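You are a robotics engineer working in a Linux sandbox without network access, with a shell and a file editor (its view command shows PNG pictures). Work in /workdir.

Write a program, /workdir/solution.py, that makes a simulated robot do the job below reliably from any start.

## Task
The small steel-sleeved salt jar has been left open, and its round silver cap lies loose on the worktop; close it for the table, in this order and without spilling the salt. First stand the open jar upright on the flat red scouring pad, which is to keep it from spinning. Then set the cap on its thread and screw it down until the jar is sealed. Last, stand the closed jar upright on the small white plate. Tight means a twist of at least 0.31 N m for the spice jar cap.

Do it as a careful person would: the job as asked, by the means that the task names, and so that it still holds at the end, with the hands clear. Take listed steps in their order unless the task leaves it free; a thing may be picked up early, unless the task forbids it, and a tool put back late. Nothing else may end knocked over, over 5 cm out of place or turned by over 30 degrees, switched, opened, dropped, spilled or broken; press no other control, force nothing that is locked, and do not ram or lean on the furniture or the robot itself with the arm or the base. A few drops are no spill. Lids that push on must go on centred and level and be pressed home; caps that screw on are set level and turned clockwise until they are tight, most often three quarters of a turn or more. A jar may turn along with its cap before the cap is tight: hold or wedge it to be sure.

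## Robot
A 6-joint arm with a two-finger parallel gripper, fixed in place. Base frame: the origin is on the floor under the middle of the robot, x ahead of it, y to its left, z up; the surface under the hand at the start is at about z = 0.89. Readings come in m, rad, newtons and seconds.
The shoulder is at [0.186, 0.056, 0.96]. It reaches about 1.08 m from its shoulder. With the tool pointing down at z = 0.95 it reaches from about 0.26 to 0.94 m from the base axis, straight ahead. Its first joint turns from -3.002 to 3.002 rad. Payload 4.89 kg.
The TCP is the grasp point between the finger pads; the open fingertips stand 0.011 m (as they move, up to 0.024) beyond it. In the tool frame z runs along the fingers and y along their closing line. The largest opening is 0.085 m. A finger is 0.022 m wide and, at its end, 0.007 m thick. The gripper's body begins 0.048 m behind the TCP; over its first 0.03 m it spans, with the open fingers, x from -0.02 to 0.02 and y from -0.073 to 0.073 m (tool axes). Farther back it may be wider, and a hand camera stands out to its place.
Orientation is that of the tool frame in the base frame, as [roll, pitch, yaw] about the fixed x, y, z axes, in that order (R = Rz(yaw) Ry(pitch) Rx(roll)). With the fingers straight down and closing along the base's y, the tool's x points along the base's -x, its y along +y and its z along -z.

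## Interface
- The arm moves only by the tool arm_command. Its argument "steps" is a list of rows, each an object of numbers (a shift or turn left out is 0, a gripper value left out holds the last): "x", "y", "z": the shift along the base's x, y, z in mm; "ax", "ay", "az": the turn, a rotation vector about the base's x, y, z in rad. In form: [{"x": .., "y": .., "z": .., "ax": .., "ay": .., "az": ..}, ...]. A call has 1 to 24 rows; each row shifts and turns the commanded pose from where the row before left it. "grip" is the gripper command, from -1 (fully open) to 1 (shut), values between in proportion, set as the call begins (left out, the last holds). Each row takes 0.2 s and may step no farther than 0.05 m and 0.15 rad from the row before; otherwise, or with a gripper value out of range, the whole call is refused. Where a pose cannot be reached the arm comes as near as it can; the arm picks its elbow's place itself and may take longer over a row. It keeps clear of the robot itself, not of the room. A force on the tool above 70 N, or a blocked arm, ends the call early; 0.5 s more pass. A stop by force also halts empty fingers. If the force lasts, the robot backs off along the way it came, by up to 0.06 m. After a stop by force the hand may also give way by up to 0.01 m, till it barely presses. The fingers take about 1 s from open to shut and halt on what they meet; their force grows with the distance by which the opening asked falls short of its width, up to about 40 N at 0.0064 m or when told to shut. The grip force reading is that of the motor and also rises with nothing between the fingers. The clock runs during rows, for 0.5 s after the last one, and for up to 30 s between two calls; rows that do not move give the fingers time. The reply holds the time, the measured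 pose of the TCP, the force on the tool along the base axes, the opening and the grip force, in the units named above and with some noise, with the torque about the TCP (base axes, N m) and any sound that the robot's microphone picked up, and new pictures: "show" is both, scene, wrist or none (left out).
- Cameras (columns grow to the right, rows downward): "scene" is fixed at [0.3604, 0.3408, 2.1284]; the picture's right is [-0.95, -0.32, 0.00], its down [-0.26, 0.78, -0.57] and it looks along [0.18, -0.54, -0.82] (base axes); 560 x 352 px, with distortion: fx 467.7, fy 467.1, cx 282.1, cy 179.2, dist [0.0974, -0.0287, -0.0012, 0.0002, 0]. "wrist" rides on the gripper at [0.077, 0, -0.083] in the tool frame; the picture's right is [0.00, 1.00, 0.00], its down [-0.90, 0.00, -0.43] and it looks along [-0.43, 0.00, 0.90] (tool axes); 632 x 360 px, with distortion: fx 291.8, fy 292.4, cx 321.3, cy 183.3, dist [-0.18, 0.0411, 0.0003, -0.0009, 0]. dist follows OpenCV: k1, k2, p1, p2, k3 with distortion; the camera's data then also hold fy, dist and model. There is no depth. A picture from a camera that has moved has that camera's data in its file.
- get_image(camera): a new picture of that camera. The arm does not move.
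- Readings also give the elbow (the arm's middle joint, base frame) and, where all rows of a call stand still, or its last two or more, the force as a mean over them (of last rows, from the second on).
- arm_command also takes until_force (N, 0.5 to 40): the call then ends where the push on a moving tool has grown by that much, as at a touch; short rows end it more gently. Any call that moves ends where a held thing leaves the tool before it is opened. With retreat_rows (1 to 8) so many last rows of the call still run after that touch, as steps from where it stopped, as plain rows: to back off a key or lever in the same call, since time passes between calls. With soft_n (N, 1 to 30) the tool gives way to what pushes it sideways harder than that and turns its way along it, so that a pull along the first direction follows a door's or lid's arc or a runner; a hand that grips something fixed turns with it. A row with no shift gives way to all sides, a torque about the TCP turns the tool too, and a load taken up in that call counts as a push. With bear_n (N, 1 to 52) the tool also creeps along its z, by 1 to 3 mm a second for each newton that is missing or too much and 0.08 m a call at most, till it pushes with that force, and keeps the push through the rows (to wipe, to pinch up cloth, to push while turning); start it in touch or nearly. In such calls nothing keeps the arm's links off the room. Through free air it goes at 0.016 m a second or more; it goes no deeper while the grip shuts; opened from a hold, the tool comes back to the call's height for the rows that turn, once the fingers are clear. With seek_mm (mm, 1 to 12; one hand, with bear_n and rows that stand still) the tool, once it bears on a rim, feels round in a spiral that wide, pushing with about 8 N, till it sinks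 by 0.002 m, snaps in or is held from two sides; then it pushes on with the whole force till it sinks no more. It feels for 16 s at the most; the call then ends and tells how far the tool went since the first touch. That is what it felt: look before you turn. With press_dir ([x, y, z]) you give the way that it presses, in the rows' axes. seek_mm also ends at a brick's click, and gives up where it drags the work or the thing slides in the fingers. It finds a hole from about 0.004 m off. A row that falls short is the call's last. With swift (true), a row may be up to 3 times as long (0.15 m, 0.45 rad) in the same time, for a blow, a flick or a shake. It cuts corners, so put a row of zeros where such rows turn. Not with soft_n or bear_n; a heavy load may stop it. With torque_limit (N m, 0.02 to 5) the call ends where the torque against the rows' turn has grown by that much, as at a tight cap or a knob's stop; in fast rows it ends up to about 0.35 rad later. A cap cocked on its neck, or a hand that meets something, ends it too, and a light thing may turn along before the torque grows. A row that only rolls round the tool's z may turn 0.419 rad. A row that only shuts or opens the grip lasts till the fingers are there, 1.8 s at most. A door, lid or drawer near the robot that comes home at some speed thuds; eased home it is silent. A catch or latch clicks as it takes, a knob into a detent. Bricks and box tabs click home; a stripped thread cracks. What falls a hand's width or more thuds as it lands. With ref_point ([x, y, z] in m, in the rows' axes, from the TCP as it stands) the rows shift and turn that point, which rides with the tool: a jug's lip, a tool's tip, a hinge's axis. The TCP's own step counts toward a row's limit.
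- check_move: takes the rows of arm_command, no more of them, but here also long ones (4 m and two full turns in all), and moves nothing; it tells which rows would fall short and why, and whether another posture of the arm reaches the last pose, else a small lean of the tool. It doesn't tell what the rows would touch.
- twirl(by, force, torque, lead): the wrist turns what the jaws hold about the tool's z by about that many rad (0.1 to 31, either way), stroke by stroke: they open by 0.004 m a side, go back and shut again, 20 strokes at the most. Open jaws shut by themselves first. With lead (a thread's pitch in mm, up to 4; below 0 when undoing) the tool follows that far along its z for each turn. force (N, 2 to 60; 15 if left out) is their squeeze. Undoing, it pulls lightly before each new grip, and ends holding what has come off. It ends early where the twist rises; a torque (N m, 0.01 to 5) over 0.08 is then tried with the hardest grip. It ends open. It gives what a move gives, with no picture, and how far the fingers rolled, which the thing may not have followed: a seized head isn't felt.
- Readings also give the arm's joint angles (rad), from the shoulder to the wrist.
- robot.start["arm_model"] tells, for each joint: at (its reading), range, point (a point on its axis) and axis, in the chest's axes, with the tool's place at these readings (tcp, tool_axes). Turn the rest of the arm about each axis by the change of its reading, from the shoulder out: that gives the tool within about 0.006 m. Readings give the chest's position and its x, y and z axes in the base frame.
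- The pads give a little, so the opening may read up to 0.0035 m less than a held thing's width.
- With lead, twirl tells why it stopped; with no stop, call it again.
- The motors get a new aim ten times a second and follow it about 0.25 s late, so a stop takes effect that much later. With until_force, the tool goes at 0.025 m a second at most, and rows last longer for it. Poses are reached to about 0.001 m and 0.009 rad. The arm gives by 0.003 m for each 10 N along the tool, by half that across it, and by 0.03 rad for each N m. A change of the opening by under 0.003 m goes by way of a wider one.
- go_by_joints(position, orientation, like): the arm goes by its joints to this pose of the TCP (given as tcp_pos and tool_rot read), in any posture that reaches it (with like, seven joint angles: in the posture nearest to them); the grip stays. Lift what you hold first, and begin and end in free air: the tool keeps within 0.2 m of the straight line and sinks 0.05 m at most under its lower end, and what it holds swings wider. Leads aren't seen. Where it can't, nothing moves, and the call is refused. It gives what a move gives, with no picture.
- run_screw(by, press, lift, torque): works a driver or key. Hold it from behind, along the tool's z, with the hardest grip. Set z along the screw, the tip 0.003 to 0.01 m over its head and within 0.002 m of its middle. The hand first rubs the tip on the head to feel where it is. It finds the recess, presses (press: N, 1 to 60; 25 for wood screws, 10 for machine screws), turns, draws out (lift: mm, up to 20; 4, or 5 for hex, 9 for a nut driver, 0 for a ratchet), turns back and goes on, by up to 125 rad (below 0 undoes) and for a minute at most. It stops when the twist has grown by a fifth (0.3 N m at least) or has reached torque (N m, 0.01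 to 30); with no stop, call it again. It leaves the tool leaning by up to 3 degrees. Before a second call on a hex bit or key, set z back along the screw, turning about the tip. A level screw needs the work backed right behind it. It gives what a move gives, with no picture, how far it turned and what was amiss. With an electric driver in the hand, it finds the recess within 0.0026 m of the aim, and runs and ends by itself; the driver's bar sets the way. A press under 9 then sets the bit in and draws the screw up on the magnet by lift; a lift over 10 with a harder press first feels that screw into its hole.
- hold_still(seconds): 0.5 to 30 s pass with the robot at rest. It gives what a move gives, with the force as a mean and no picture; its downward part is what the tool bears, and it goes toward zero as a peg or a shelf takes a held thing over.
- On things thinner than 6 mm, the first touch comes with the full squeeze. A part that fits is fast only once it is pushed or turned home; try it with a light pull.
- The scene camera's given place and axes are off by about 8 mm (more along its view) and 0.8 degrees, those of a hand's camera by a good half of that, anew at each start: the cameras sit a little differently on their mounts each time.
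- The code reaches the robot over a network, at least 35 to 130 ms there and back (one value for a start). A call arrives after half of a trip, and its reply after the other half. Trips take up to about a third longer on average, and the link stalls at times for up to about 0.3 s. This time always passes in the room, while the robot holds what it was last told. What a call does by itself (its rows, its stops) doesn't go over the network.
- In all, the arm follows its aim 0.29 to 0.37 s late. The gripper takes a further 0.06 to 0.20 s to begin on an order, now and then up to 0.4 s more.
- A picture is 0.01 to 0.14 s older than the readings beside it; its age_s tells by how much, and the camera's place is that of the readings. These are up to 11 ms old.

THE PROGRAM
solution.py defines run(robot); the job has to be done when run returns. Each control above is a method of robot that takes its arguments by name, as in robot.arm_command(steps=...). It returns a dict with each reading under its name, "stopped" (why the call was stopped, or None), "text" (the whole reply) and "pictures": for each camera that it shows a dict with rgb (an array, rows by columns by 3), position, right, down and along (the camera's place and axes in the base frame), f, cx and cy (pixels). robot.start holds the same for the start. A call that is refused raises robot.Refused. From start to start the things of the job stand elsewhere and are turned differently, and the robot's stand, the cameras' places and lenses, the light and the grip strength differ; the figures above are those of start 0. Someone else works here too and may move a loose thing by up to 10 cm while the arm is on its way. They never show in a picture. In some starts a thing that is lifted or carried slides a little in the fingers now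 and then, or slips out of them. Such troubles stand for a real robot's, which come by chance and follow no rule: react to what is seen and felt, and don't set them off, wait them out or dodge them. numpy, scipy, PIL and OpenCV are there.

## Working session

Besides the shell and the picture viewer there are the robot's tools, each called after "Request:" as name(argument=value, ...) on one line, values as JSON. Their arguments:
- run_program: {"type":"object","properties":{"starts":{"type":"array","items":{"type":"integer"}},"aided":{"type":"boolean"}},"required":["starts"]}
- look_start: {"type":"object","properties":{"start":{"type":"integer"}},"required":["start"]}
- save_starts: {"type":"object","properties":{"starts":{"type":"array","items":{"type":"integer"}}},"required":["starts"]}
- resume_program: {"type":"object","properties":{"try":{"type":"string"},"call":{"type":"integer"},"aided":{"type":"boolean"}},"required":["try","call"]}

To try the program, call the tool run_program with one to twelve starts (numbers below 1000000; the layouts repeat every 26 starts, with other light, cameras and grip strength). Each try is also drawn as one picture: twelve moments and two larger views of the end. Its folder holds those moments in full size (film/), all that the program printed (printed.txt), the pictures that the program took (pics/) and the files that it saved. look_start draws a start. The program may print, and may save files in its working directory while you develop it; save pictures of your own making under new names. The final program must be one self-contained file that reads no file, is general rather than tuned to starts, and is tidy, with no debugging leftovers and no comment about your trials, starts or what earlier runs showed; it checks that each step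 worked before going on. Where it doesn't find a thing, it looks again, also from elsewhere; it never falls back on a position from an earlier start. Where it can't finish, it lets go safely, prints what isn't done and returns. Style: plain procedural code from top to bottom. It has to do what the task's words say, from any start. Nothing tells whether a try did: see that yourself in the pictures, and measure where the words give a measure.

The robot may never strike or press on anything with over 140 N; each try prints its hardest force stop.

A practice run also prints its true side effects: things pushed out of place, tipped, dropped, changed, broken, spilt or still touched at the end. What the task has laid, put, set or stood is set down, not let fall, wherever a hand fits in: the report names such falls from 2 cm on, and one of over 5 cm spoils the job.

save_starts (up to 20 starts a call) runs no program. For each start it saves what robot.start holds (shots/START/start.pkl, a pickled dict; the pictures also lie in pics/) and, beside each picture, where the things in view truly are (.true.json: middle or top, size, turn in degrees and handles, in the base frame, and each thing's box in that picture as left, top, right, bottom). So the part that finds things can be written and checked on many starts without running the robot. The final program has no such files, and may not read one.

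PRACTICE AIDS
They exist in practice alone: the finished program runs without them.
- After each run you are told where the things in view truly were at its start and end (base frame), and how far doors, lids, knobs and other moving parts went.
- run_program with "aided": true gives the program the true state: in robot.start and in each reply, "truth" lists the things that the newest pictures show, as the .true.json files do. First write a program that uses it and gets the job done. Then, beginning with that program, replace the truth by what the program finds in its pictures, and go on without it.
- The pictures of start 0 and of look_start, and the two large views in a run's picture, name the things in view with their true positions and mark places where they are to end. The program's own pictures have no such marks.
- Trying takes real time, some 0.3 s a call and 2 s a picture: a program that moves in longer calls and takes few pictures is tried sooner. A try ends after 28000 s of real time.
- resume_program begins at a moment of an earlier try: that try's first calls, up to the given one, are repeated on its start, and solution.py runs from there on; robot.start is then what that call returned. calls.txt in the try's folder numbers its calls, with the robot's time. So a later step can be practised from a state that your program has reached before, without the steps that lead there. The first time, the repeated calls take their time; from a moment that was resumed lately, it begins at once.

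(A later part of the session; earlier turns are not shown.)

Request:
run_program(starts=[0,2,3,5,6,10,11,13,16,20,21,24], aided=true)

```text
start 0: the program ran to its end; ended at 114 s after 99 calls; force stops 0; side effects: none; picture: runs/013_start0/film.png
truly, at the start (base frame, m): rock salt jar middle [0.947, -0.09, 0.938], turned 13.0 degrees; scouring pad middle [0.709, -0.354, 0.895], turned 23.0 degrees; side plate middle [0.442, -0.584, 0.9], turned 27.0 degrees
truly, at the end (base frame, m): rock salt jar middle [0.443, -0.585, 0.944], turned -22.0 degrees; scouring pad middle [0.71, -0.356, 0.895], turned 23.0 degrees; side plate middle [0.442, -0.584, 0.9], turned 27.0 degrees; spice jar cap middle [0.443, -0.585, 1.0], turned 92.0 degrees
truly, parts that move: pepper mill head turns from 0 (shut) to 360 (open) degrees: 0 at the start, 0 to 0 on the way, 0 at the end; sesame mill head turns from 0 (shut) to 360 (open) degrees: -0 at the start, -0 to -0 on the way, -0 at the end

start 2: the program ran to its end; ended at 134 s after 110 calls; force stops 0; side effects: shaker tipped; shaker was dropped, not set down; picture: runs/013_start2/film.png
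truly, at the start (base frame, m): rock salt jar middle [0.948, -0.014, 0.938], turned 104.0 degrees; scouring pad middle [0.461, -0.149, 0.895], turned -67.0 degrees; side plate middle [0.673, -0.383, 0.9], turned -122.0 degrees; mug middle [0.68, 0.12, 0.937], turned 110.0 degrees; spice jar cap middle [0.59, -0.08, 0.897], turned -90.0 degrees; ladle middle [0.843, -0.064, 1.326], turned -38.0 degrees; cereal bowl middle [0.69, 0.32, 0.921], turned -90.0 degrees
truly, at the end (base frame, m): rock salt jar middle [0.475, -0.053, 0.921], turned 180.0 degrees; scouring pad middle [0.459, -0.163, 0.894], turned -67.0 degrees; side plate middle [0.673, -0.383, 0.9], turned -122.0 degrees; wooden spatula middle [0.845, -0.245, 1.285], turned -38.0 degrees; wide turner middle [0.846, -0.194, 1.32], turned -38.0 degrees; rubber glove middle [0.84, -0.5, 1.285], its own corners [[0.772, -0.461, 1.217], [0.775, -0.48, 1.226], [0.899, -0.534, 1.149], [0.875, -0.508, 1.449]], 15% lying open; palm scrubber middle [0.836, -0.282, 1.36], turned -150.0 degrees; cotton glove middle [0.835, -0.384, 1.342], its own corners [[0.781, -0.334, 1.339], [0.797, -0.365, 1.267], [0.872, -0.426, 1.265], [0.861, -0.397, 1.436]], 22% lying open; palm scrubber middle [0.854, -0.313, 1.352], turned -150.0 degrees; rubber glove middle [0.862, -0.487, 1.285], its own corners [[0.796, -0.444, 1.217], [0.827, -0.479, 1.448], [0.926, -0.512, 1.149], [0.905, -0.494, 1.234]], 16% lying open; spice jar cap middle [0.479, 0.005, 0.916], turned -2.0 degrees; cotton glove middle [0.867, -0.38, 1.342], its own corners [[0.83, -0.338, 1.265], [0.841, -0.367, 1.436], [0.921, -0.43, 1.339], [0.905, -0.399, 1.267]], 23% lying open; narrow turner middle [0.844, -0.149, 1.327], turned -38.0 degrees; sesame mill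 head middle [0.99, -0.257, 1.053], turned to -0.0 degrees (shut 0.0, open 360.0); serving spoon middle [0.846, -0.101, 1.323], turned -38.0 degrees; slotted wooden block middle [0.98, -0.425, 0.985], turned -90.0 degrees
truly, parts that move: pepper mill head turns from 0 (shut) to 360 (open) degrees: 0 at the start, 0 to 0 on the way, 0 at the end; sesame mill head turns from 0 (shut) to 360 (open) degrees: -0 at the start, -0 to -0 on the way, -0 at the end; strip light switch turns from -5 (shut) to 5 (open) degrees: 5 at the start, 5 to 5 on the way, 5 at the end

start 3: the program ran to its end; ended at 120 s after 98 calls; force stops 0; side effects: none; picture: runs/013_start3/film.png
truly, at the start (base frame, m): rock salt jar middle [0.936, -0.07, 0.938], turned -100.0 degrees; scouring pad middle [0.441, -0.284, 0.895], turned 91.0 degrees; side plate middle [0.767, -0.571, 0.9], turned -150.0 degrees
truly, at the end (base frame, m): rock salt jar middle [0.768, -0.57, 0.944], turned -136.0 degrees; scouring pad middle [0.444, -0.286, 0.895], turned 91.0 degrees; side plate middle [0.767, -0.571, 0.9], turned -150.0 degrees; spice jar cap middle [0.768, -0.57, 1.0], turned -133.0 degrees; rubber glove middle [0.84, -0.55, 1.285], its own corners [[0.772, -0.511, 1.217], [0.775, -0.53, 1.226], [0.899, -0.584, 1.149], [0.875, -0.558, 1.449]], 15% lying open; rubber glove middle [0.862, -0.537, 1.285], its own corners [[0.796, -0.494, 1.217], [0.827, -0.529, 1.448], [0.926, -0.562, 1.149], [0.905, -0.544, 1.234]], 16% lying open; slotted wooden block middle [0.98, -0.475, 0.985], turned -90.0 degrees; cotton glove middle [0.835, -0.434, 1.342], its own corners [[0.781, -0.384, 1.339], [0.797, -0.415, 1.267], [0.872, -0.476, 1.265], [0.861, -0.447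, 1.436]], 22% lying open; wooden spatula middle [0.845, -0.295, 1.285], turned -38.0 degrees; cotton glove middle [0.867, -0.43, 1.342], its own corners [[0.83, -0.388, 1.265], [0.841, -0.417, 1.436], [0.921, -0.48, 1.339], [0.905, -0.449, 1.267]], 23% lying open; palm scrubber middle [0.854, -0.363, 1.352], turned -150.0 degrees; small tongs middle [0.987, -0.679, 1.021], turned -90.0 degrees; palm scrubber middle [0.836, -0.332, 1.36], turned -150.0 degrees; small tongs arm middle [0.987, -0.689, 1.014], turned to -0.0 degrees (shut 0.0, open 3.0); rattan coaster middle [1.001, -0.601, 0.926], turned 70.0 degrees; rattan coaster middle [1.0, -0.599, 0.918], turned 30.0 degrees
truly, parts that move: pepper mill head turns from 0 (shut) to 360 (open) degrees: 0 at the start, 0 to 0 on the way, 0 at the end; sesame mill head turns from 0 (shut) to 360 (open) degrees: -0 at the start, -0 to -0 on the way, -0 at the end; long tongs arm turns from 0 (shut) to 4 (open) degrees: -0 at the start, -0 to -0 on the way, -0 at the end; small tongs arm turns from 0 (shut) to 3 (open) degrees: -0 at the start, -0 to -0 on the way, -0 at the end

start 5: the program ran to its end; ended at 127 s after 103 calls; force stops 0; side effects: none; picture: runs/013_start5/film.png
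truly, at the start (base frame, m): rock salt jar middle [0.885, -0.143, 0.938], turned -58.0 degrees; scouring pad middle [0.421, -0.315, 0.895], turned 70.0 degrees; side plate middle [0.597, -0.613, 0.9], turned -107.0 degrees; spice jar cap middle [0.54, -0.18, 0.897], turned -90.0 degrees
truly, at the end (base frame, m): rock salt jar middle [0.598, -0.613, 0.944], turned -104.0 degrees; scouring pad middle [0.424, -0.317, 0.895], turned 70.0 degrees; side plate middle [0.597, -0.613, 0.9], turned -107.0 degrees; spice jar cap middle [0.598, -0.613, 1.0], turned -149.0 degrees; rubber glove middle [0.79, -0.6, 1.285], its own corners [[0.722, -0.561, 1.217], [0.725, -0.58, 1.226], [0.848, -0.634, 1.149], [0.825, -0.608, 1.449]], 15% lying open; rubber glove middle [0.812, -0.587, 1.285], its own corners [[0.746, -0.544, 1.217], [0.777, -0.579, 1.448], [0.876, -0.612, 1.149], [0.855, -0.594, 1.234]], 16% lying open; cotton glove middle [0.785, -0.484, 1.342], its own corners [[0.731, -0.434, 1.339], [0.747, -0.465, 1.267], [0.822, -0.526, 1.265], [0.811, -0.497, 1.436]], 22% lying open; wooden spatula middle [0.795, -0.345, 1.285], turned -38.0 degrees; palm scrubber middle [0.804, -0.413, 1.352], turned -150.0 degrees; cotton glove middle [0.817, -0.48, 1.342], its own corners [[0.78, -0.438, 1.265], [0.791, -0.467, 1.436], [0.871, -0.53, 1.339], [0.855, -0.499, 1.267]], 23% lying open; palm scrubber middle [0.786, -0.382, 1.36], turned -150.0 degrees; slotted wooden block middle [0.93, -0.525, 0.985], turned -90.0 degrees; wide turner middle [0.796, -0.294, 1.32], turned -38.0 degrees; sesame mill head middle [0.94, -0.357, 1.053], turned to -0.0 degrees (shut 0.0, open 360.0); small tongs middle [0.937, -0.729, 1.021], turned -90.0 degrees
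truly, parts that move: pepper mill head turns from 0 (shut) to 360 (open) degrees: 0 at the start, 0 to 0 on the way, 0 at the end; sesame mill head turns from 0 (shut) to 360 (open) degrees: -0 at the start, -0 to -0 on the way, -0 at the end; cutlery drawer slides from 0 (shut) to 420 (open) mm: 0 at the start, 0 to 0 on the way, 0 at the end; small tongs arm turns from 0 (shut) to 3 (open) degrees: -0 at the start, -0 to -0 on the way, -0 at the end

start 6: the program ran to its end; ended at 135 s after 113 calls; force stops 0; side effects: none; picture: runs/013_start6/film.png
truly, at the start (base frame, m): rock salt jar middle [0.936, -0.148, 0.938], turned -80.0 degrees; scouring pad middle [0.456, -0.321, 0.895], turned -8.0 degrees; side plate middle [0.515, -0.575, 0.9], turned 107.0 degrees; mug middle [0.68, 0.02, 0.937], turned 110.0 degrees; cereal bowl middle [0.69, 0.22, 0.921], turned -90.0 degrees; ladle middle [0.843, -0.164, 1.326], turned -38.0 degrees; spice jar cap middle [0.59, -0.18, 0.897], turned -90.0 degrees
truly, at the end (base frame, m): rock salt jar middle [0.515, -0.575, 0.944], turned -135.0 degrees; scouring pad middle [0.456, -0.321, 0.895], turned -9.0 degrees; side plate middle [0.515, -0.575, 0.9], turned 107.0 degrees; spice jar cap middle [0.515, -0.575, 1.0], turned -168.0 degrees
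truly, parts that move: pepper mill head turns from 0 (shut) to 360 (open) degrees: 0 at the start, 0 to 0 on the way, 0 at the end; sesame mill head turns from 0 (shut) to 360 (open) degrees: -0 at the start, -0 to -0 on the way, -0 at the end

start 10: the program ran to its end; ended at 121 s after 100 calls; force stops 0; side effects: none; picture: runs/013_start10/film.png
truly, at the start (base frame, m): rock salt jar middle [0.937, -0.096, 0.938], turned 133.0 degrees; scouring pad middle [0.724, -0.427, 0.895], turned -17.0 degrees; side plate middle [0.481, -0.491, 0.9], turned 21.0 degrees; wide turner middle [0.796, -0.244, 1.32], turned -38.0 degrees; wooden spatula middle [0.795, -0.295, 1.285], turned -38.0 degrees; narrow turner middle [0.794, -0.199, 1.327], turned -38.0 degrees; spice jar cap middle [0.54, -0.13, 0.897], turned -90.0 degrees; serving spoon middle [0.796, -0.151, 1.323], turned -38.0 degrees; ladle middle [0.793, -0.114, 1.326], turned -38.0 degrees; palm scrubber middle [0.786, -0.332, 1.36], turned -150.0 degrees; cotton glove middle [0.785, -0.434, 1.342], its own corners [[0.731, -0.384, 1.339], [0.747, -0.415, 1.267], [0.822, -0.476, 1.265], [0.811, -0.447, 1.436]], 22% lying open; mug middle [0.63, 0.07, 0.937], turned 110.0 degrees; cotton glove middle [0.817, -0.43, 1.342], its own corners [[0.78, -0.388, 1.265], [0.791, -0.417, 1.436], [0.871, -0.48, 1.339], [0.855, -0.449, 1.267]], 23% lying open; rubber glove middle [0.79, -0.549, 1.285], its own corners [[0.722, -0.511, 1.217], [0.725, -0.53, 1.226], [0.849, -0.584, 1.149], [0.825, -0.557, 1.449]], 15% lying open; pepper mill head middle [0.94, -0.238, 1.053], turned to 0.0 degrees (shut 0.0, open 360.0); rubber glove middle [0.812, -0.536, 1.285], its own corners [[0.746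, -0.494, 1.217], [0.777, -0.529, 1.448], [0.876, -0.561, 1.149], [0.855, -0.543, 1.234]], 16% lying open
truly, at the end (base frame, m): rock salt jar middle [0.482, -0.492, 0.944], turned 91.0 degrees; scouring pad middle [0.727, -0.429, 0.895], turned -17.0 degrees; side plate middle [0.481, -0.491, 0.9], turned 21.0 degrees; spice jar cap middle [0.482, -0.492, 1.0], turned 90.0 degrees; wooden spatula middle [0.795, -0.295, 1.285], turned -38.0 degrees; rubber glove middle [0.79, -0.549, 1.285], its own corners [[0.722, -0.511, 1.217], [0.725, -0.53, 1.226], [0.849, -0.584, 1.149], [0.825, -0.557, 1.449]], 15% lying open
truly, parts that move: pepper mill head turns from 0 (shut) to 360 (open) degrees: 0 at the start, 0 to 0 on the way, 0 at the end; sesame mill head turns from 0 (shut) to 360 (open) degrees: -0 at the start, -0 to -0 on the way, -0 at the end; small tongs arm turns from 0 (shut) to 3 (open) degrees: -0 at the start, -0 to -0 on the way, -0 at the end

start 11: the program ran to its end; ended at 132 s after 111 calls; force stops 0; side effects: shaker tipped; shaker was dropped, not set down; rock salt jar was let fall 8 cm into its place; picture: runs/013_start11/film.png
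truly, at the start (base frame, m): rock salt jar middle [1.011, -0.009, 0.938], turned -22.0 degrees; scouring pad middle [0.743, -0.123, 0.895], turned -12.0 degrees; side plate middle [0.677, -0.573, 0.9], turned 106.0 degrees; spice jar cap middle [0.59, -0.08, 0.897], turned -90.0 degrees; ladle middle [0.843, -0.064, 1.326], turned -38.0 degrees; serving spoon middle [0.846, -0.101, 1.323], turned -38.0 degrees; narrow turner middle [0.844, -0.149, 1.327], turned -38.0 degrees; wide turner middle [0.846, -0.194, 1.32], turned -38.0 degrees; wooden spatula middle [0.845, -0.245, 1.285], turned -38.0 degrees; mug middle [0.68, 0.12, 0.937], turned 110.0 degrees; palm scrubber middle [0.836, -0.282, 1.36], turned -150.0 degrees; palm scrubber middle [0.854, -0.313, 1.352], turned -150.0 degrees
truly, at the end (base frame, m): rock salt jar middle [0.604, -0.1, 0.916], turned 86.0 degrees; scouring pad middle [0.745, -0.126, 0.895], turned -13.0 degrees; side plate middle [0.677, -0.573, 0.9], turned 106.0 degrees; rubber glove middle [0.84, -0.5, 1.285], its own corners [[0.772, -0.461, 1.217], [0.775, -0.48, 1.226], [0.899, -0.534, 1.149], [0.875, -0.508, 1.449]], 15% lying open; rubber glove middle [0.862, -0.487, 1.285], its own corners [[0.796, -0.444, 1.217], [0.827, -0.479, 1.448], [0.926, -0.512, 1.149], [0.905, -0.494, 1.234]], 16% lying open; cotton glove middle [0.835, -0.384, 1.342], its own corners [[0.781, -0.334, 1.339], [0.797, -0.365, 1.267], [0.872, -0.426, 1.265], [0.861, -0.397, 1.436]], 22% lying open; slotted wooden block middle [0.98, -0.425, 0.985], turned -90.0 degrees; cotton glove middle [0.867, -0.38, 1.342], its own corners [[0.83, -0.338, 1.265], [0.841, -0.367, 1.436], [0.921, -0.43, 1.339], [0.905, -0.399, 1.267]], 23% lying open; small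 tongs middle [0.987, -0.629, 1.021], turned -90.0 degrees; wooden spatula middle [0.845, -0.245, 1.285], turned -38.0 degrees; palm scrubber middle [0.854, -0.313, 1.352], turned -150.0 degrees; small tongs arm middle [0.987, -0.639, 1.014], turned to -0.0 degrees (shut 0.0, open 3.0); rice paddle middle [0.981, -0.671, 0.996], turned -92.0 degrees; palm scrubber middle [0.836, -0.282, 1.36], turned -150.0 degrees; long tongs middle [1.0, -0.649, 1.068], turned -90.0 degrees; steel straw middle [1.008, -0.623, 1.044], turned -90.0 degrees
truly, parts that move: pepper mill head turns from 0 (shut) to 360 (open) degrees: 0 at the start, 0 to 0 on the way, 0 at the end; sesame mill head turns from 0 (shut) to 360 (open) degrees: -0 at the start, -0 to -0 on the way, -0 at the end; strip light switch turns from -5 (shut) to 5 (open) degrees: 5 at the start, 5 to 5 on the way, 5 at the end; downlight switch turns from -5 (shut) to 5 (open) degrees: 5 at the start, 5 to 5 on the way, 5 at the end; small tongs arm turns from 0 (shut) to 3 (open) degrees: -0 at the start, -0 to -0 on the way, -0 at the end

start 13: the program ran to its end; ended at 136 s after 111 calls; force stops 0; side effects: none; picture: runs/013_start13/film.png
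truly, at the start (base frame, m): rock salt jar middle [0.885, -0.038, 0.938], turned -91.0 degrees; scouring pad middle [0.556, -0.188, 0.895], turned 175.0 degrees; side plate middle [0.489, -0.469, 0.9], turned -172.0 degrees; mug middle [0.63, 0.12, 0.937], turned 110.0 degrees; cereal bowl middle [0.64, 0.32, 0.921], turned -90.0 degrees; ladle middle [0.793, -0.064, 1.326], turned -38.0 degrees
truly, at the end (base frame, m): rock salt jar middle [0.487, -0.468, 0.944], turned -135.0 degrees; scouring pad middle [0.556, -0.189, 0.895], turned 174.0 degrees; side plate middle [0.489, -0.469, 0.9], turned -172.0 degrees; spice jar cap middle [0.487, -0.468, 1.001], turned 91.0 degrees; rubber glove middle [0.79, -0.5, 1.285], its own corners [[0.722, -0.461, 1.217], [0.725, -0.48, 1.226], [0.849, -0.534, 1.149], [0.825, -0.508, 1.449]], 15% lying open; wooden spatula middle [0.795, -0.245, 1.285], turned -38.0 degrees; rubber glove middle [0.812, -0.487, 1.285], its own corners [[0.746, -0.444, 1.217], [0.777, -0.479, 1.448], [0.876, -0.512, 1.149], [0.855, -0.494, 1.234]], 16% lying open
truly, parts that move: pepper mill head turns from 0 (shut) to 360 (open) degrees: 0 at the start, 0 to 0 on the way, 0 at the end; sesame mill head turns from 0 (shut) to 360 (open) degrees: -0 at the start, -0 to -0 on the way, -0 at the end

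start 16: the program ran to its end; ended at 118 s after 99 calls; force stops 0; side effects: none; picture: runs/013_start16/film.png
truly, at the start (base frame, m): rock salt jar middle [0.894, -0.157, 0.938], turned 19.0 degrees; scouring pad middle [0.752, -0.236, 0.895], turned -54.0 degrees; side plate middle [0.389, -0.616, 0.9], turned -178.0 degrees; mug middle [0.63, 0.02, 0.937], turned 110.0 degrees; cereal bowl middle [0.64, 0.22, 0.921], turned -90.0 degrees; spice jar cap middle [0.54, -0.18, 0.897], turned -90.0 degrees; tumbler middle [0.75, 0.13, 0.936], turned -90.0 degrees; ladle middle [0.793, -0.164, 1.326], turned -38.0 degrees; serving spoon middle [0.796, -0.201, 1.323], turned -38.0 degrees; kitchen scale tare button middle [0.604, 0.355, 0.909], slid to -0.0 (shut 0.0, open 0.002); sesame pinch pot middle [0.81, 0.01, 0.913], turned -90.0 degrees; narrow turner middle [0.794, -0.249, 1.327], turned -38.0 degrees
truly, at the end (base frame, m): rock salt jar middle [0.39, -0.617, 0.944], turned -32.0 degrees; scouring pad middle [0.754, -0.238, 0.895], turned -55.0 degrees; side plate middle [0.389, -0.616, 0.9], turned -178.0 degrees; spice jar cap middle [0.39, -0.617, 1.0], turned 21.0 degrees
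truly, parts that move: kitchen scale tare button slides from 0 (shut) to 2 (open) mm: -0 at the start, -0 to -0 on the way, -0 at the end; pepper mill head turns from 0 (shut) to 360 (open) degrees: 0 at the start, 0 to 0 on the way, 0 at the end; cutlery drawer slides from 0 (shut) to 420 (open) mm: 0 at the start, 0 to 0 on the way, 0 at the end; sesame mill head turns from 0 (shut) to 360 (open) degrees: -0 at the start, -0 to -0 on the way, -0 at the end

start 20: the program ran to its end; ended at 131 s after 105 calls; force stops 0; side effects: none; picture: runs/013_start20/film.png
truly, at the start (base frame, m): rock salt jar middle [1.004, -0.028, 0.938], turned -101.0 degrees; scouring pad middle [0.423, -0.248, 0.895], turned 19.0 degrees; side plate middle [0.704, -0.515, 0.9], turned -10.0 degrees; mug middle [0.68, 0.12, 0.937], turned 110.0 degrees; spice jar cap middle [0.59, -0.08, 0.897], turned -90.0 degrees; ladle middle [0.843, -0.064, 1.326], turned -38.0 degrees; cereal bowl middle [0.69, 0.32, 0.921], turned -90.0 degrees
truly, at the end (base frame, m): rock salt jar middle [0.703, -0.514, 0.944], turned -163.0 degrees; scouring pad middle [0.423, -0.25, 0.895], turned 19.0 degrees; side plate middle [0.704, -0.515, 0.9], turned -10.0 degrees; spice jar cap middle [0.703, -0.514, 1.0], turned -143.0 degrees; rubber glove middle [0.84, -0.5, 1.285], its own corners [[0.772, -0.461, 1.217], [0.775, -0.48, 1.226], [0.899, -0.534, 1.149], [0.875, -0.508, 1.449]], 15% lying open; rubber glove middle [0.862, -0.487, 1.285], its own corners [[0.796, -0.444, 1.217], [0.827, -0.479, 1.448], [0.926, -0.512, 1.149], [0.905, -0.494, 1.234]], 16% lying open; cotton glove middle [0.835, -0.384, 1.342], its own corners [[0.781, -0.334, 1.339], [0.797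, -0.365, 1.267], [0.872, -0.426, 1.265], [0.861, -0.397, 1.436]], 22% lying open; wooden spatula middle [0.845, -0.245, 1.285], turned -38.0 degrees; cotton glove middle [0.867, -0.38, 1.342], its own corners [[0.83, -0.338, 1.265], [0.841, -0.367, 1.436], [0.921, -0.43, 1.339], [0.905, -0.399, 1.267]], 23% lying open; slotted wooden block middle [0.98, -0.425, 0.985], turned -90.0 degrees; palm scrubber middle [0.854, -0.313, 1.352], turned -150.0 degrees; palm scrubber middle [0.836, -0.282, 1.36], turned -150.0 degrees; small tongs middle [0.987, -0.629, 1.021], turned -90.0 degrees; wide turner middle [0.846, -0.194, 1.32], turned -38.0 degrees; small tongs arm middle [0.987, -0.639, 1.014], turned to -0.0 degrees (shut 0.0, open 3.0); rattan coaster middle [1.001, -0.551, 0.926], turned 70.0 degrees
truly, parts that move: pepper mill head turns from 0 (shut) to 360 (open) degrees: 0 at the start, 0 to 0 on the way, 0 at the end; sesame mill head turns from 0 (shut) to 360 (open) degrees: -0 at the start, -0 to -0 on the way, -0 at the end; strip light switch turns from -5 (shut) to 5 (open) degrees: 5 at the start, 5 to 5 on the way, 5 at the end; cutlery drawer slides from 0 (shut) to 420 (open) mm: 0 at the start, 0 to 0 on the way, 0 at the end; small tongs arm turns from 0 (shut) to 3 (open) degrees: -0 at the start, -0 to -0 on the way, -0 at the end

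start 21: the program ran to its end; ended at 127 s after 107 calls; force stops 0; side effects: none; picture: runs/013_start21/film.png
truly, at the start (base frame, m): rock salt jar middle [0.947, -0.023, 0.938], turned 148.0 degrees; scouring pad middle [0.749, -0.055, 0.895], turned 81.0 degrees; side plate middle [0.687, -0.526, 0.9], turned 47.0 degrees; palm scrubber middle [0.836, -0.282, 1.36], turned -150.0 degrees; wooden spatula middle [0.845, -0.245, 1.285], turned -38.0 degrees; cotton glove middle [0.835, -0.384, 1.342], its own corners [[0.781, -0.334, 1.339], [0.797, -0.365, 1.267], [0.872, -0.426, 1.265], [0.861, -0.397, 1.436]], 22% lying open; spice jar cap middle [0.59, -0.08, 0.897], turned -90.0 degrees; wide turner middle [0.846, -0.194, 1.32], turned -38.0 degrees; palm scrubber middle [0.854, -0.313, 1.352], turned -150.0 degrees
truly, at the end (base frame, m): rock salt jar middle [0.689, -0.526, 0.944], turned 113.0 degrees; scouring pad middle [0.75, -0.057, 0.895], turned 81.0 degrees; side plate middle [0.687, -0.526, 0.9], turned 47.0 degrees; spice jar cap middle [0.689, -0.526, 1.0], turned 30.0 degrees; rubber glove middle [0.84, -0.499, 1.285], its own corners [[0.772, -0.461, 1.217], [0.775, -0.48, 1.226], [0.899, -0.534, 1.149], [0.875, -0.507, 1.449]], 15% lying open; rubber glove middle [0.862, -0.486, 1.285], its own corners [[0.796, -0.444, 1.217], [0.827, -0.479, 1.448], [0.926, -0.511, 1.149], [0.905, -0.493, 1.234]], 16% lying open; cotton glove middle [0.835, -0.384, 1.342], its own corners [[0.781, -0.334, 1.339], [0.797, -0.365, 1.267], [0.872, -0.426, 1.265], [0.861, -0.397, 1.436]], 22% lying open; wooden spatula middle [0.845, -0.245, 1.285], turned -38.0 degrees; cotton glove middle [0.867, -0.38, 1.342], its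 own corners [[0.83, -0.338, 1.265], [0.841, -0.367, 1.436], [0.921, -0.43, 1.339], [0.905, -0.399, 1.267]], 23% lying open; slotted wooden block middle [0.98, -0.425, 0.985], turned -90.0 degrees; palm scrubber middle [0.854, -0.313, 1.352], turned -150.0 degrees; palm scrubber middle [0.836, -0.282, 1.36], turned -150.0 degrees; small tongs middle [0.988, -0.629, 1.021], turned -90.0 degrees; wide turner middle [0.846, -0.194, 1.32], turned -38.0 degrees; small tongs arm middle [0.987, -0.639, 1.014], turned to -0.0 degrees (shut 0.0, open 3.0); rattan coaster middle [1.001, -0.551, 0.926], turned 70.0 degrees
truly, parts that move: pepper mill head turns from 0 (shut) to 360 (open) degrees: 0 at the start, 0 to 0 on the way, 0 at the end; cutlery drawer slides from 0 (shut) to 420 (open) mm: 0 at the start, 0 to 0 on the way, 0 at the end; sesame mill head turns from 0 (shut) to 360 (open) degrees: -0 at the start, -0 to -0 on the way, -0 at the end; small tongs arm turns from 0 (shut) to 3 (open) degrees: -0 at the start, -0 to -0 on the way, -0 at the end

start 24: the program ran to its end; ended at 127 s after 99 calls; force stops 0; side effects: none; picture: runs/013_start24/film.png
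truly, at the start (base frame, m): rock salt jar middle [0.876, -0.108, 0.938], turned 155.0 degrees; scouring pad middle [0.382, -0.406, 0.895], turned 55.0 degrees; side plate middle [0.609, -0.536, 0.9], turned 158.0 degrees; ladle middle [0.793, -0.164, 1.326], turned -38.0 degrees; serving spoon middle [0.796, -0.201, 1.323], turned -38.0 degrees; narrow turner middle [0.794, -0.249, 1.327], turned -38.0 degrees; spice jar cap middle [0.54, -0.18, 0.897], turned -90.0 degrees; mug middle [0.63, 0.02, 0.937], turned 110.0 degrees; wide turner middle [0.796, -0.294, 1.32], turned -38.0 degrees; wooden spatula middle [0.795, -0.345, 1.285], turned -38.0 degrees; palm scrubber middle [0.786, -0.382, 1.36], turned -150.0 degrees
truly, at the end (base frame, m): rock salt jar middle [0.61, -0.536, 0.944], turned 114.0 degrees; scouring pad middle [0.383, -0.409, 0.895], turned 55.0 degrees; side plate middle [0.609, -0.536, 0.9], turned 158.0 degrees; spice jar cap middle [0.61, -0.536, 1.0], turned -159.0 degrees; wooden spatula middle [0.795, -0.345, 1.285], turned -38.0 degrees; rubber glove middle [0.79, -0.599, 1.285], its own corners [[0.722, -0.561, 1.217], [0.725, -0.58, 1.226], [0.849, -0.634, 1.149], [0.825, -0.607, 1.449]], 15% lying open; rubber glove middle [0.812, -0.586, 1.285], its own corners [[0.746, -0.544, 1.217], [0.777, -0.579, 1.448], [0.876, -0.611, 1.149], [0.855, -0.593, 1.234]], 16% lying open; cotton glove middle [0.785, -0.484, 1.342], its own corners [[0.731, -0.434, 1.339], [0.747, -0.465, 1.267], [0.822, -0.526, 1.265], [0.811, -0.497, 1.436]], 22% lying open; palm scrubber middle [0.786, -0.382, 1.36], turned -150.0 degrees; palm scrubber middle [0.804, -0.413, 1.352], turned -150.0 degrees; wide turner middle [0.796, -0.294, 1.32], turned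 -38.0 degrees; cotton glove middle [0.817, -0.48, 1.342], its own corners [[0.78, -0.438, 1.265], [0.791, -0.467, 1.436], [0.871, -0.53, 1.339], [0.855, -0.499, 1.267]], 23% lying open; narrow turner middle [0.794, -0.249, 1.327], turned -38.0 degrees; slotted wooden block middle [0.93, -0.525, 0.985], turned -90.0 degrees; sesame mill head middle [0.94, -0.356, 1.053], turned to -0.0 degrees (shut 0.0, open 360.0); sesame mill middle [0.94, -0.356, 0.959], turned -90.0 degrees
truly, parts that move: pepper mill head turns from 0 (shut) to 360 (open) degrees: 0 at the start, 0 to 0 on the way, 0 at the end; sesame mill head turns from 0 (shut) to 360 (open) degrees: -0 at the start, -0 to -0 on the way, -0 at the end; small tongs arm turns from 0 (shut) to 3 (open) degrees: -0 at the start, -0 to -0 on the way, -0 at the end
```

```bash
cd /workdir; ls; ls dev runs; cat dev/aid2.py
```

```text
dev
pics
runs
shots
solution.py
start0
dev:
aid1.py
aid2.py
cam.py
e1.py
e2.py
e3.py
e4.py
e5.py
e6.py
e7.py
kin.py
lg.sh
lib.py
list.py
m0.jpg
m12.jpg
m18.jpg
m24.jpg
m6.jpg
mk.py
mont.py
t1.py
world.py
z.jpg
zoom.py

runs:
003_start7
004_start1
005_start1
006_start1
007_start1
008_start1
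009_start1
010_start1
011_start4
011_start7
011_start8
011_start9
012_start4
013_start0
013_start10
013_start11
013_start13
013_start16
013_start2
013_start20
013_start21
013_start24
013_start3
013_start5
013_start6
import numpy as np, pickle
from scipy.spatial.transform import Rotation
UP=np.array([0,0,1.0]); DIP=np.radians(42); TOP=0.89
st={}
def note(*a):
    with open('log.txt','a') as f: print(*a,file=f)
def flat(h): return np.array([np.cos(h),np.sin(h),0.0])
def axes_for(heading,dip=np.pi/2):
    z=flat(heading)*np.cos(dip)-UP*np.sin(dip); y=flat(heading+np.pi/2)
    return np.column_stack([np.cross(y,z),y,z])
def here(): return np.array(st['r']['tcp_pos'])
def axes_now(): return Rotation.from_euler('xyz',st['r']['tool_rot']).as_matrix()
def keep(r):
    st['r']=r
    extra=[l for l in r['text'].split('\n') if not l.startswith(('time_s','tcp_pos','tool_rot','ft_force','wrist_torque','opening','grasp_force','joint angles','elbow','chest','joints allow','stopped'))]
    note(*[r[k] for k in('time_s','tcp_pos','tool_rot','ft_force','wrist_torque','opening','grasp_force')],r['joint angles'][6],r['stopped'],extra)
    return r
def command(robot,rows,**o):
    r=keep(robot.arm_command(steps=rows,**o))
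    if r['stopped'] or 'bear_n' in o: st['aim'],st['axes']=here(),axes_now()
    return r
def move(robot,pos,axes=None,step=0.04,turn=0.12,near=0.003,**o):
    axes=st['axes'] if axes is None else axes; pos=np.array(pos,float)
    for _ in range(3):
        d=pos-st['aim']; w=Rotation.from_matrix(axes@st['axes'].T).as_rotvec()
        n=max(1,int(np.ceil(max(np.linalg.norm(d)/step,np.linalg.norm(w)/turn))))
        rows=[dict(zip(('x','y','z','ax','ay','az'),map(float,np.r_[d*1000,w]/n)))]*n+[{}]
        st['aim'],st['axes']=pos,axes
        for i in range(0,len(rows),24):
            if command(robot,rows[i:i+24],**o)['stopped']: return False
        if np.linalg.norm(pos-here())<near and Rotation.from_matrix(axes@axes_now().T).magnitude()<0.02: break
        st['aim'],st['axes']=here(),axes_now()
    return True
def grip(robot,w): return command(robot,[{}],grip=float(np.clip(1-2*w/0.085,-1,1)))
T={}
def look(robot,tag,cam='wrist'):
    r=robot.get_image(camera=cam); st['n']=st.get('n',0)+1
    p=dict(r['pictures'][cam])
    import cv2
    p['rgb']=cv2.imencode('.png',p['rgb'])[1]
    seen={}
    for t in r['truth']:
        n={'rock salt jar':'jar','scouring pad':'pad','side plate':'plate','spice jar cap':'cap','peppercorn jar':'pcorn','ladle':'ladle','mug':'mug'}.get(t['name'])
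        if n=='cap' and t['centre'][2]>0.98 and np.hypot(*t['centre'][:2])>0.9: continue
        if n: seen[n]=t
    for n,t in seen.items():
        if n not in T or T[n]['centre']!=t['centre'] or T[n]['yaw']!=t['yaw']:
            big=n in T and np.linalg.norm(np.subtract(T[n]['centre'],t['centre']))>0.004
            note('   T',tag,n,t['centre'],t['yaw'],t['tilt'],'MOVED' if big else '')
        T[n]=t
    pickle.dump(dict(pic=p,T=dict(T),seen=list(seen),r={k:v for k,v in st['r'].items() if k not in('pictures','truth','text')}),open(f"{st['n']:02d}_{tag}.pkl",'wb'))
def at(n): return np.array(T[n]['centre'][:2]+[0.0])
def bearing(p): return np.arctan2(p[1],p[0]-0.06)
def slant_heading(p):
    r=np.hypot(p[0]-0.06,p[1]); L=0.18
    return bearing(p)-np.arccos(np.clip((r*r+L*L-0.42**2)/(2*r*L),-1,1))
def wrap(a): return (a+np.pi)%(2*np.pi)-np.pi
def fetch(robot,h,z,tag):
    R=axes_for(h,DIP); u=flat(h)
    for k in range(3):
        j=at('jar')
        move(robot,j-0.10*u+UP*(z+0.03),R,grip=1-2*0.064/0.085); look(robot,tag+'2')
        if np.linalg.norm(j-at('jar'))>0.01: continue
        move(robot,j-0.05*u+UP*(z+0.004),R); look(robot,tag+'3')
        if np.linalg.norm(j-at('jar'))<0.01: break
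    j=at('jar')
    move(robot,j-0.008*u+UP*z,R,step=0.012); look(robot,tag+'4')
    grip(robot,0); look(robot,tag+'5')
def put(robot,name,z,tag,off=None):
    for k in range(4):
        p=at(name)+(0 if off is None else off()); h=slant_heading(p); u=flat(h)
        ok=move(robot,p-0.008*u+UP*(z+0.022),axes_for(h,DIP),step=0.025,turn=0.08); look(robot,tag)
        if not ok: note('CARRY STOP'); look(robot,'slip','scene'); grip(robot,0.085); move(robot,here()-0.08*flat(np.arctan2(st['axes'][1,2],st['axes'][0,2]))+UP*0.05); look(robot,'slip'); return None
        if np.linalg.norm(p-at(name)-(0 if off is None else off()))<0.008: break
    command(robot,[{'z':-1.5}]*22,until_force=3)
    grip(robot,0.075); look(robot,tag+'r')
    move(robot,here()-0.06*u+UP*0.035); look(robot,tag+'b')
    move(robot,p-0.1*u+UP*1.07); look(robot,tag+'c')
    return p,h
def run(robot):
    keep(robot.start); st['aim'],st['axes']=here(),axes_now()
    look(robot,'scene','scene')
    b=bearing(at('pad'))
    for k,db in enumerate((-0.3,0.3)):
        move(robot,[0.06,0,1.19]+0.37*flat(b+db),axes_for(b+db)); look(robot,f'S{k}')
    pad=at('pad'); r=np.hypot(pad[0]-0.06,pad[1]); c=[0.06,0,1.08]+min(r,0.53)*flat(b)
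    for k,dh in enumerate((1.2,-0.1,-1.4)):
        move(robot,c-0.03*flat(b+dh)-UP*0.07*(k==1),axes_for(b+dh),turn=0.145); look(robot,f'K{k}')
    b=bearing(at('cap'))
    move(robot,[0.06,0,1.11]+0.52*flat(b),axes_for(b,np.radians(60)),turn=0.145); look(robot,'J0')
    wall=np.radians(T['cap']['yaw']+90) if abs(T['cap']['yaw']+135)<5 else 0.0
    j=at('jar'); h=wall-np.radians(10)
    move(robot,j-0.22*flat(h)+UP*1.05,axes_for(h,np.radians(50))); look(robot,'J1')
    if 'pcorn' in T and np.linalg.norm(at('pcorn')-at('jar'))<0.088: h=wall-np.radians(20)
    z=0.965
    for attempt in range(3):
        fetch(robot,h,z,'J')
        ok=move(robot,here()+UP*0.01,step=0.006) and move(robot,here()-0.05*flat(h)+UP*0.006,step=0.02) and move(robot,here()-max(0,here()@flat(wall)-0.8)*flat(wall)+UP*0.012,step=0.025)
        if ok: break
        note('LIFT STOP'); look(robot,'slip')
        if T['jar']['tilt']>20: return
    look(robot,'P0')
    def off():
        a=np.radians(T['pad']['yaw']); e=[flat(a),flat(a+np.pi/2)]
        over=at('pad')@flat(wall)-(at('pcorn')@flat(wall)-0.933+0.68)
        full=-sum(np.sign(v@flat(wall))*v*l*min(1,2*abs(v@flat(wall))) for v,l in zip(e,(0.043,0.018)))
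        return full*np.clip(over/-(full@flat(wall)),0,1)
    res=put(robot,'pad',z+0.009,'P',off)
    if res is None: return
    p,h=res
    move(robot,p-0.07*flat(h)+UP*1.07,axes_for(h)); look(robot,'M0')
    for attempt in range(3):
        for k in range(3):
            c=at('cap'); d=at('jar')-c; q1=bearing(c)-0.27
            hc=q1+np.clip(wrap(np.arctan2(d[1],d[0])-q1),-2.6,2.6)
            move(robot,c+UP*1.06,axes_for(hc),turn=0.145,grip=1-2*0.066/0.085); look(robot,'C0')
            if np.linalg.norm(c-at('cap'))>0.01: continue
            move(robot,c+UP*0.955,axes_for(hc)); look(robot,'C1')
            if np.linalg.norm(c-at('cap'))<0.01: break
        move(robot,at('cap')+UP*0.9135,step=0.015); look(robot,'C2')
        grip(robot,0); zc=here()[2]-TOP
        ok=move(robot,here()*[1,1,0]+UP*0.93,step=0.03); look(robot,'C3')
        d=at('jar')-at('cap'); n=np.linalg.norm(d)
        if n>0.14: ok=ok and move(robot,here()+d*(1-0.13/n),step=0.03)
        ok=ok and move(robot,here()*[1,1,0]+UP*1.075,step=0.03); look(robot,'C4')
        for k in range(3):
            j=at('jar'); r=np.hypot(j[0]-0.06,j[1]); q1=bearing(j)-np.arcsin(0.134/r)
            ok=ok and move(robot,j+UP*1.075,axes_for(q1+1.45),step=0.03,turn=0.145); look(robot,'M2')
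            if np.linalg.norm(j-at('jar'))<0.01: break
        if ok:
            j=at('jar')
            ok=move(robot,j+UP*(0.995+zc+0.011),step=0.02,near=0.0007); look(robot,'M3')
        if ok: break
        note('CAP STOP'); move(robot,here()*[1,1,0]+UP*1.1); look(robot,'slip','scene'); look(robot,'slip')
        if T['cap']['tilt']>20: return
    command(robot,[{'z':-1.5}]*14,until_force=3); note('touch',round(here()[2]-zc-0.995,4)); look(robot,'M4')
    F=st['r']['grasp_force']; note('F',F)
    command(robot,[{}]*2+[{'az':-0.2}]*15,bear_n=8,torque_limit=0.3)
    p=here()
    grip(robot,0.066)
    move(robot,p+UP*0.03,axes_for(q1+1.2),turn=0.145); look(robot,'M5')
    grip(robot,0.038)
    move(robot,at('jar')+UP*1.04,near=0.001)
    command(robot,[{'z':-1.5}]*14,until_force=4)
    command(robot,[{}]*5,bear_n=46)
    r=command(robot,[{'az':-0.1}]*24,bear_n=46,torque_limit=0.38); look(robot,'M6')
    command(robot,[{}]*6,bear_n=46)
    r=command(robot,[{'az':-0.03}]*8,bear_n=46,torque_limit=0.36); look(robot,'M6')
    command(robot,[{'z':15}]*4); st['aim'],st['axes']=here(),axes_now(); look(robot,'M7')
    j=at('jar'); h=slant_heading(j)
    move(robot,j-0.07*flat(h)+UP*1.08,axes_for(h),turn=0.145); look(robot,'M8')
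    move(robot,j-0.10*flat(h)+UP*1.07,axes_for(h,DIP),turn=0.145); look(robot,'F1')
    fetch(robot,h,z+0.004,'F')
    if not move(robot,here()+UP*0.022,step=0.01): note('LIFT STOP')
    look(robot,'L0'); look(robot,'L0s','scene')
    res=put(robot,'plate',z+0.003,'L')
    look(robot,'end','scene')
```

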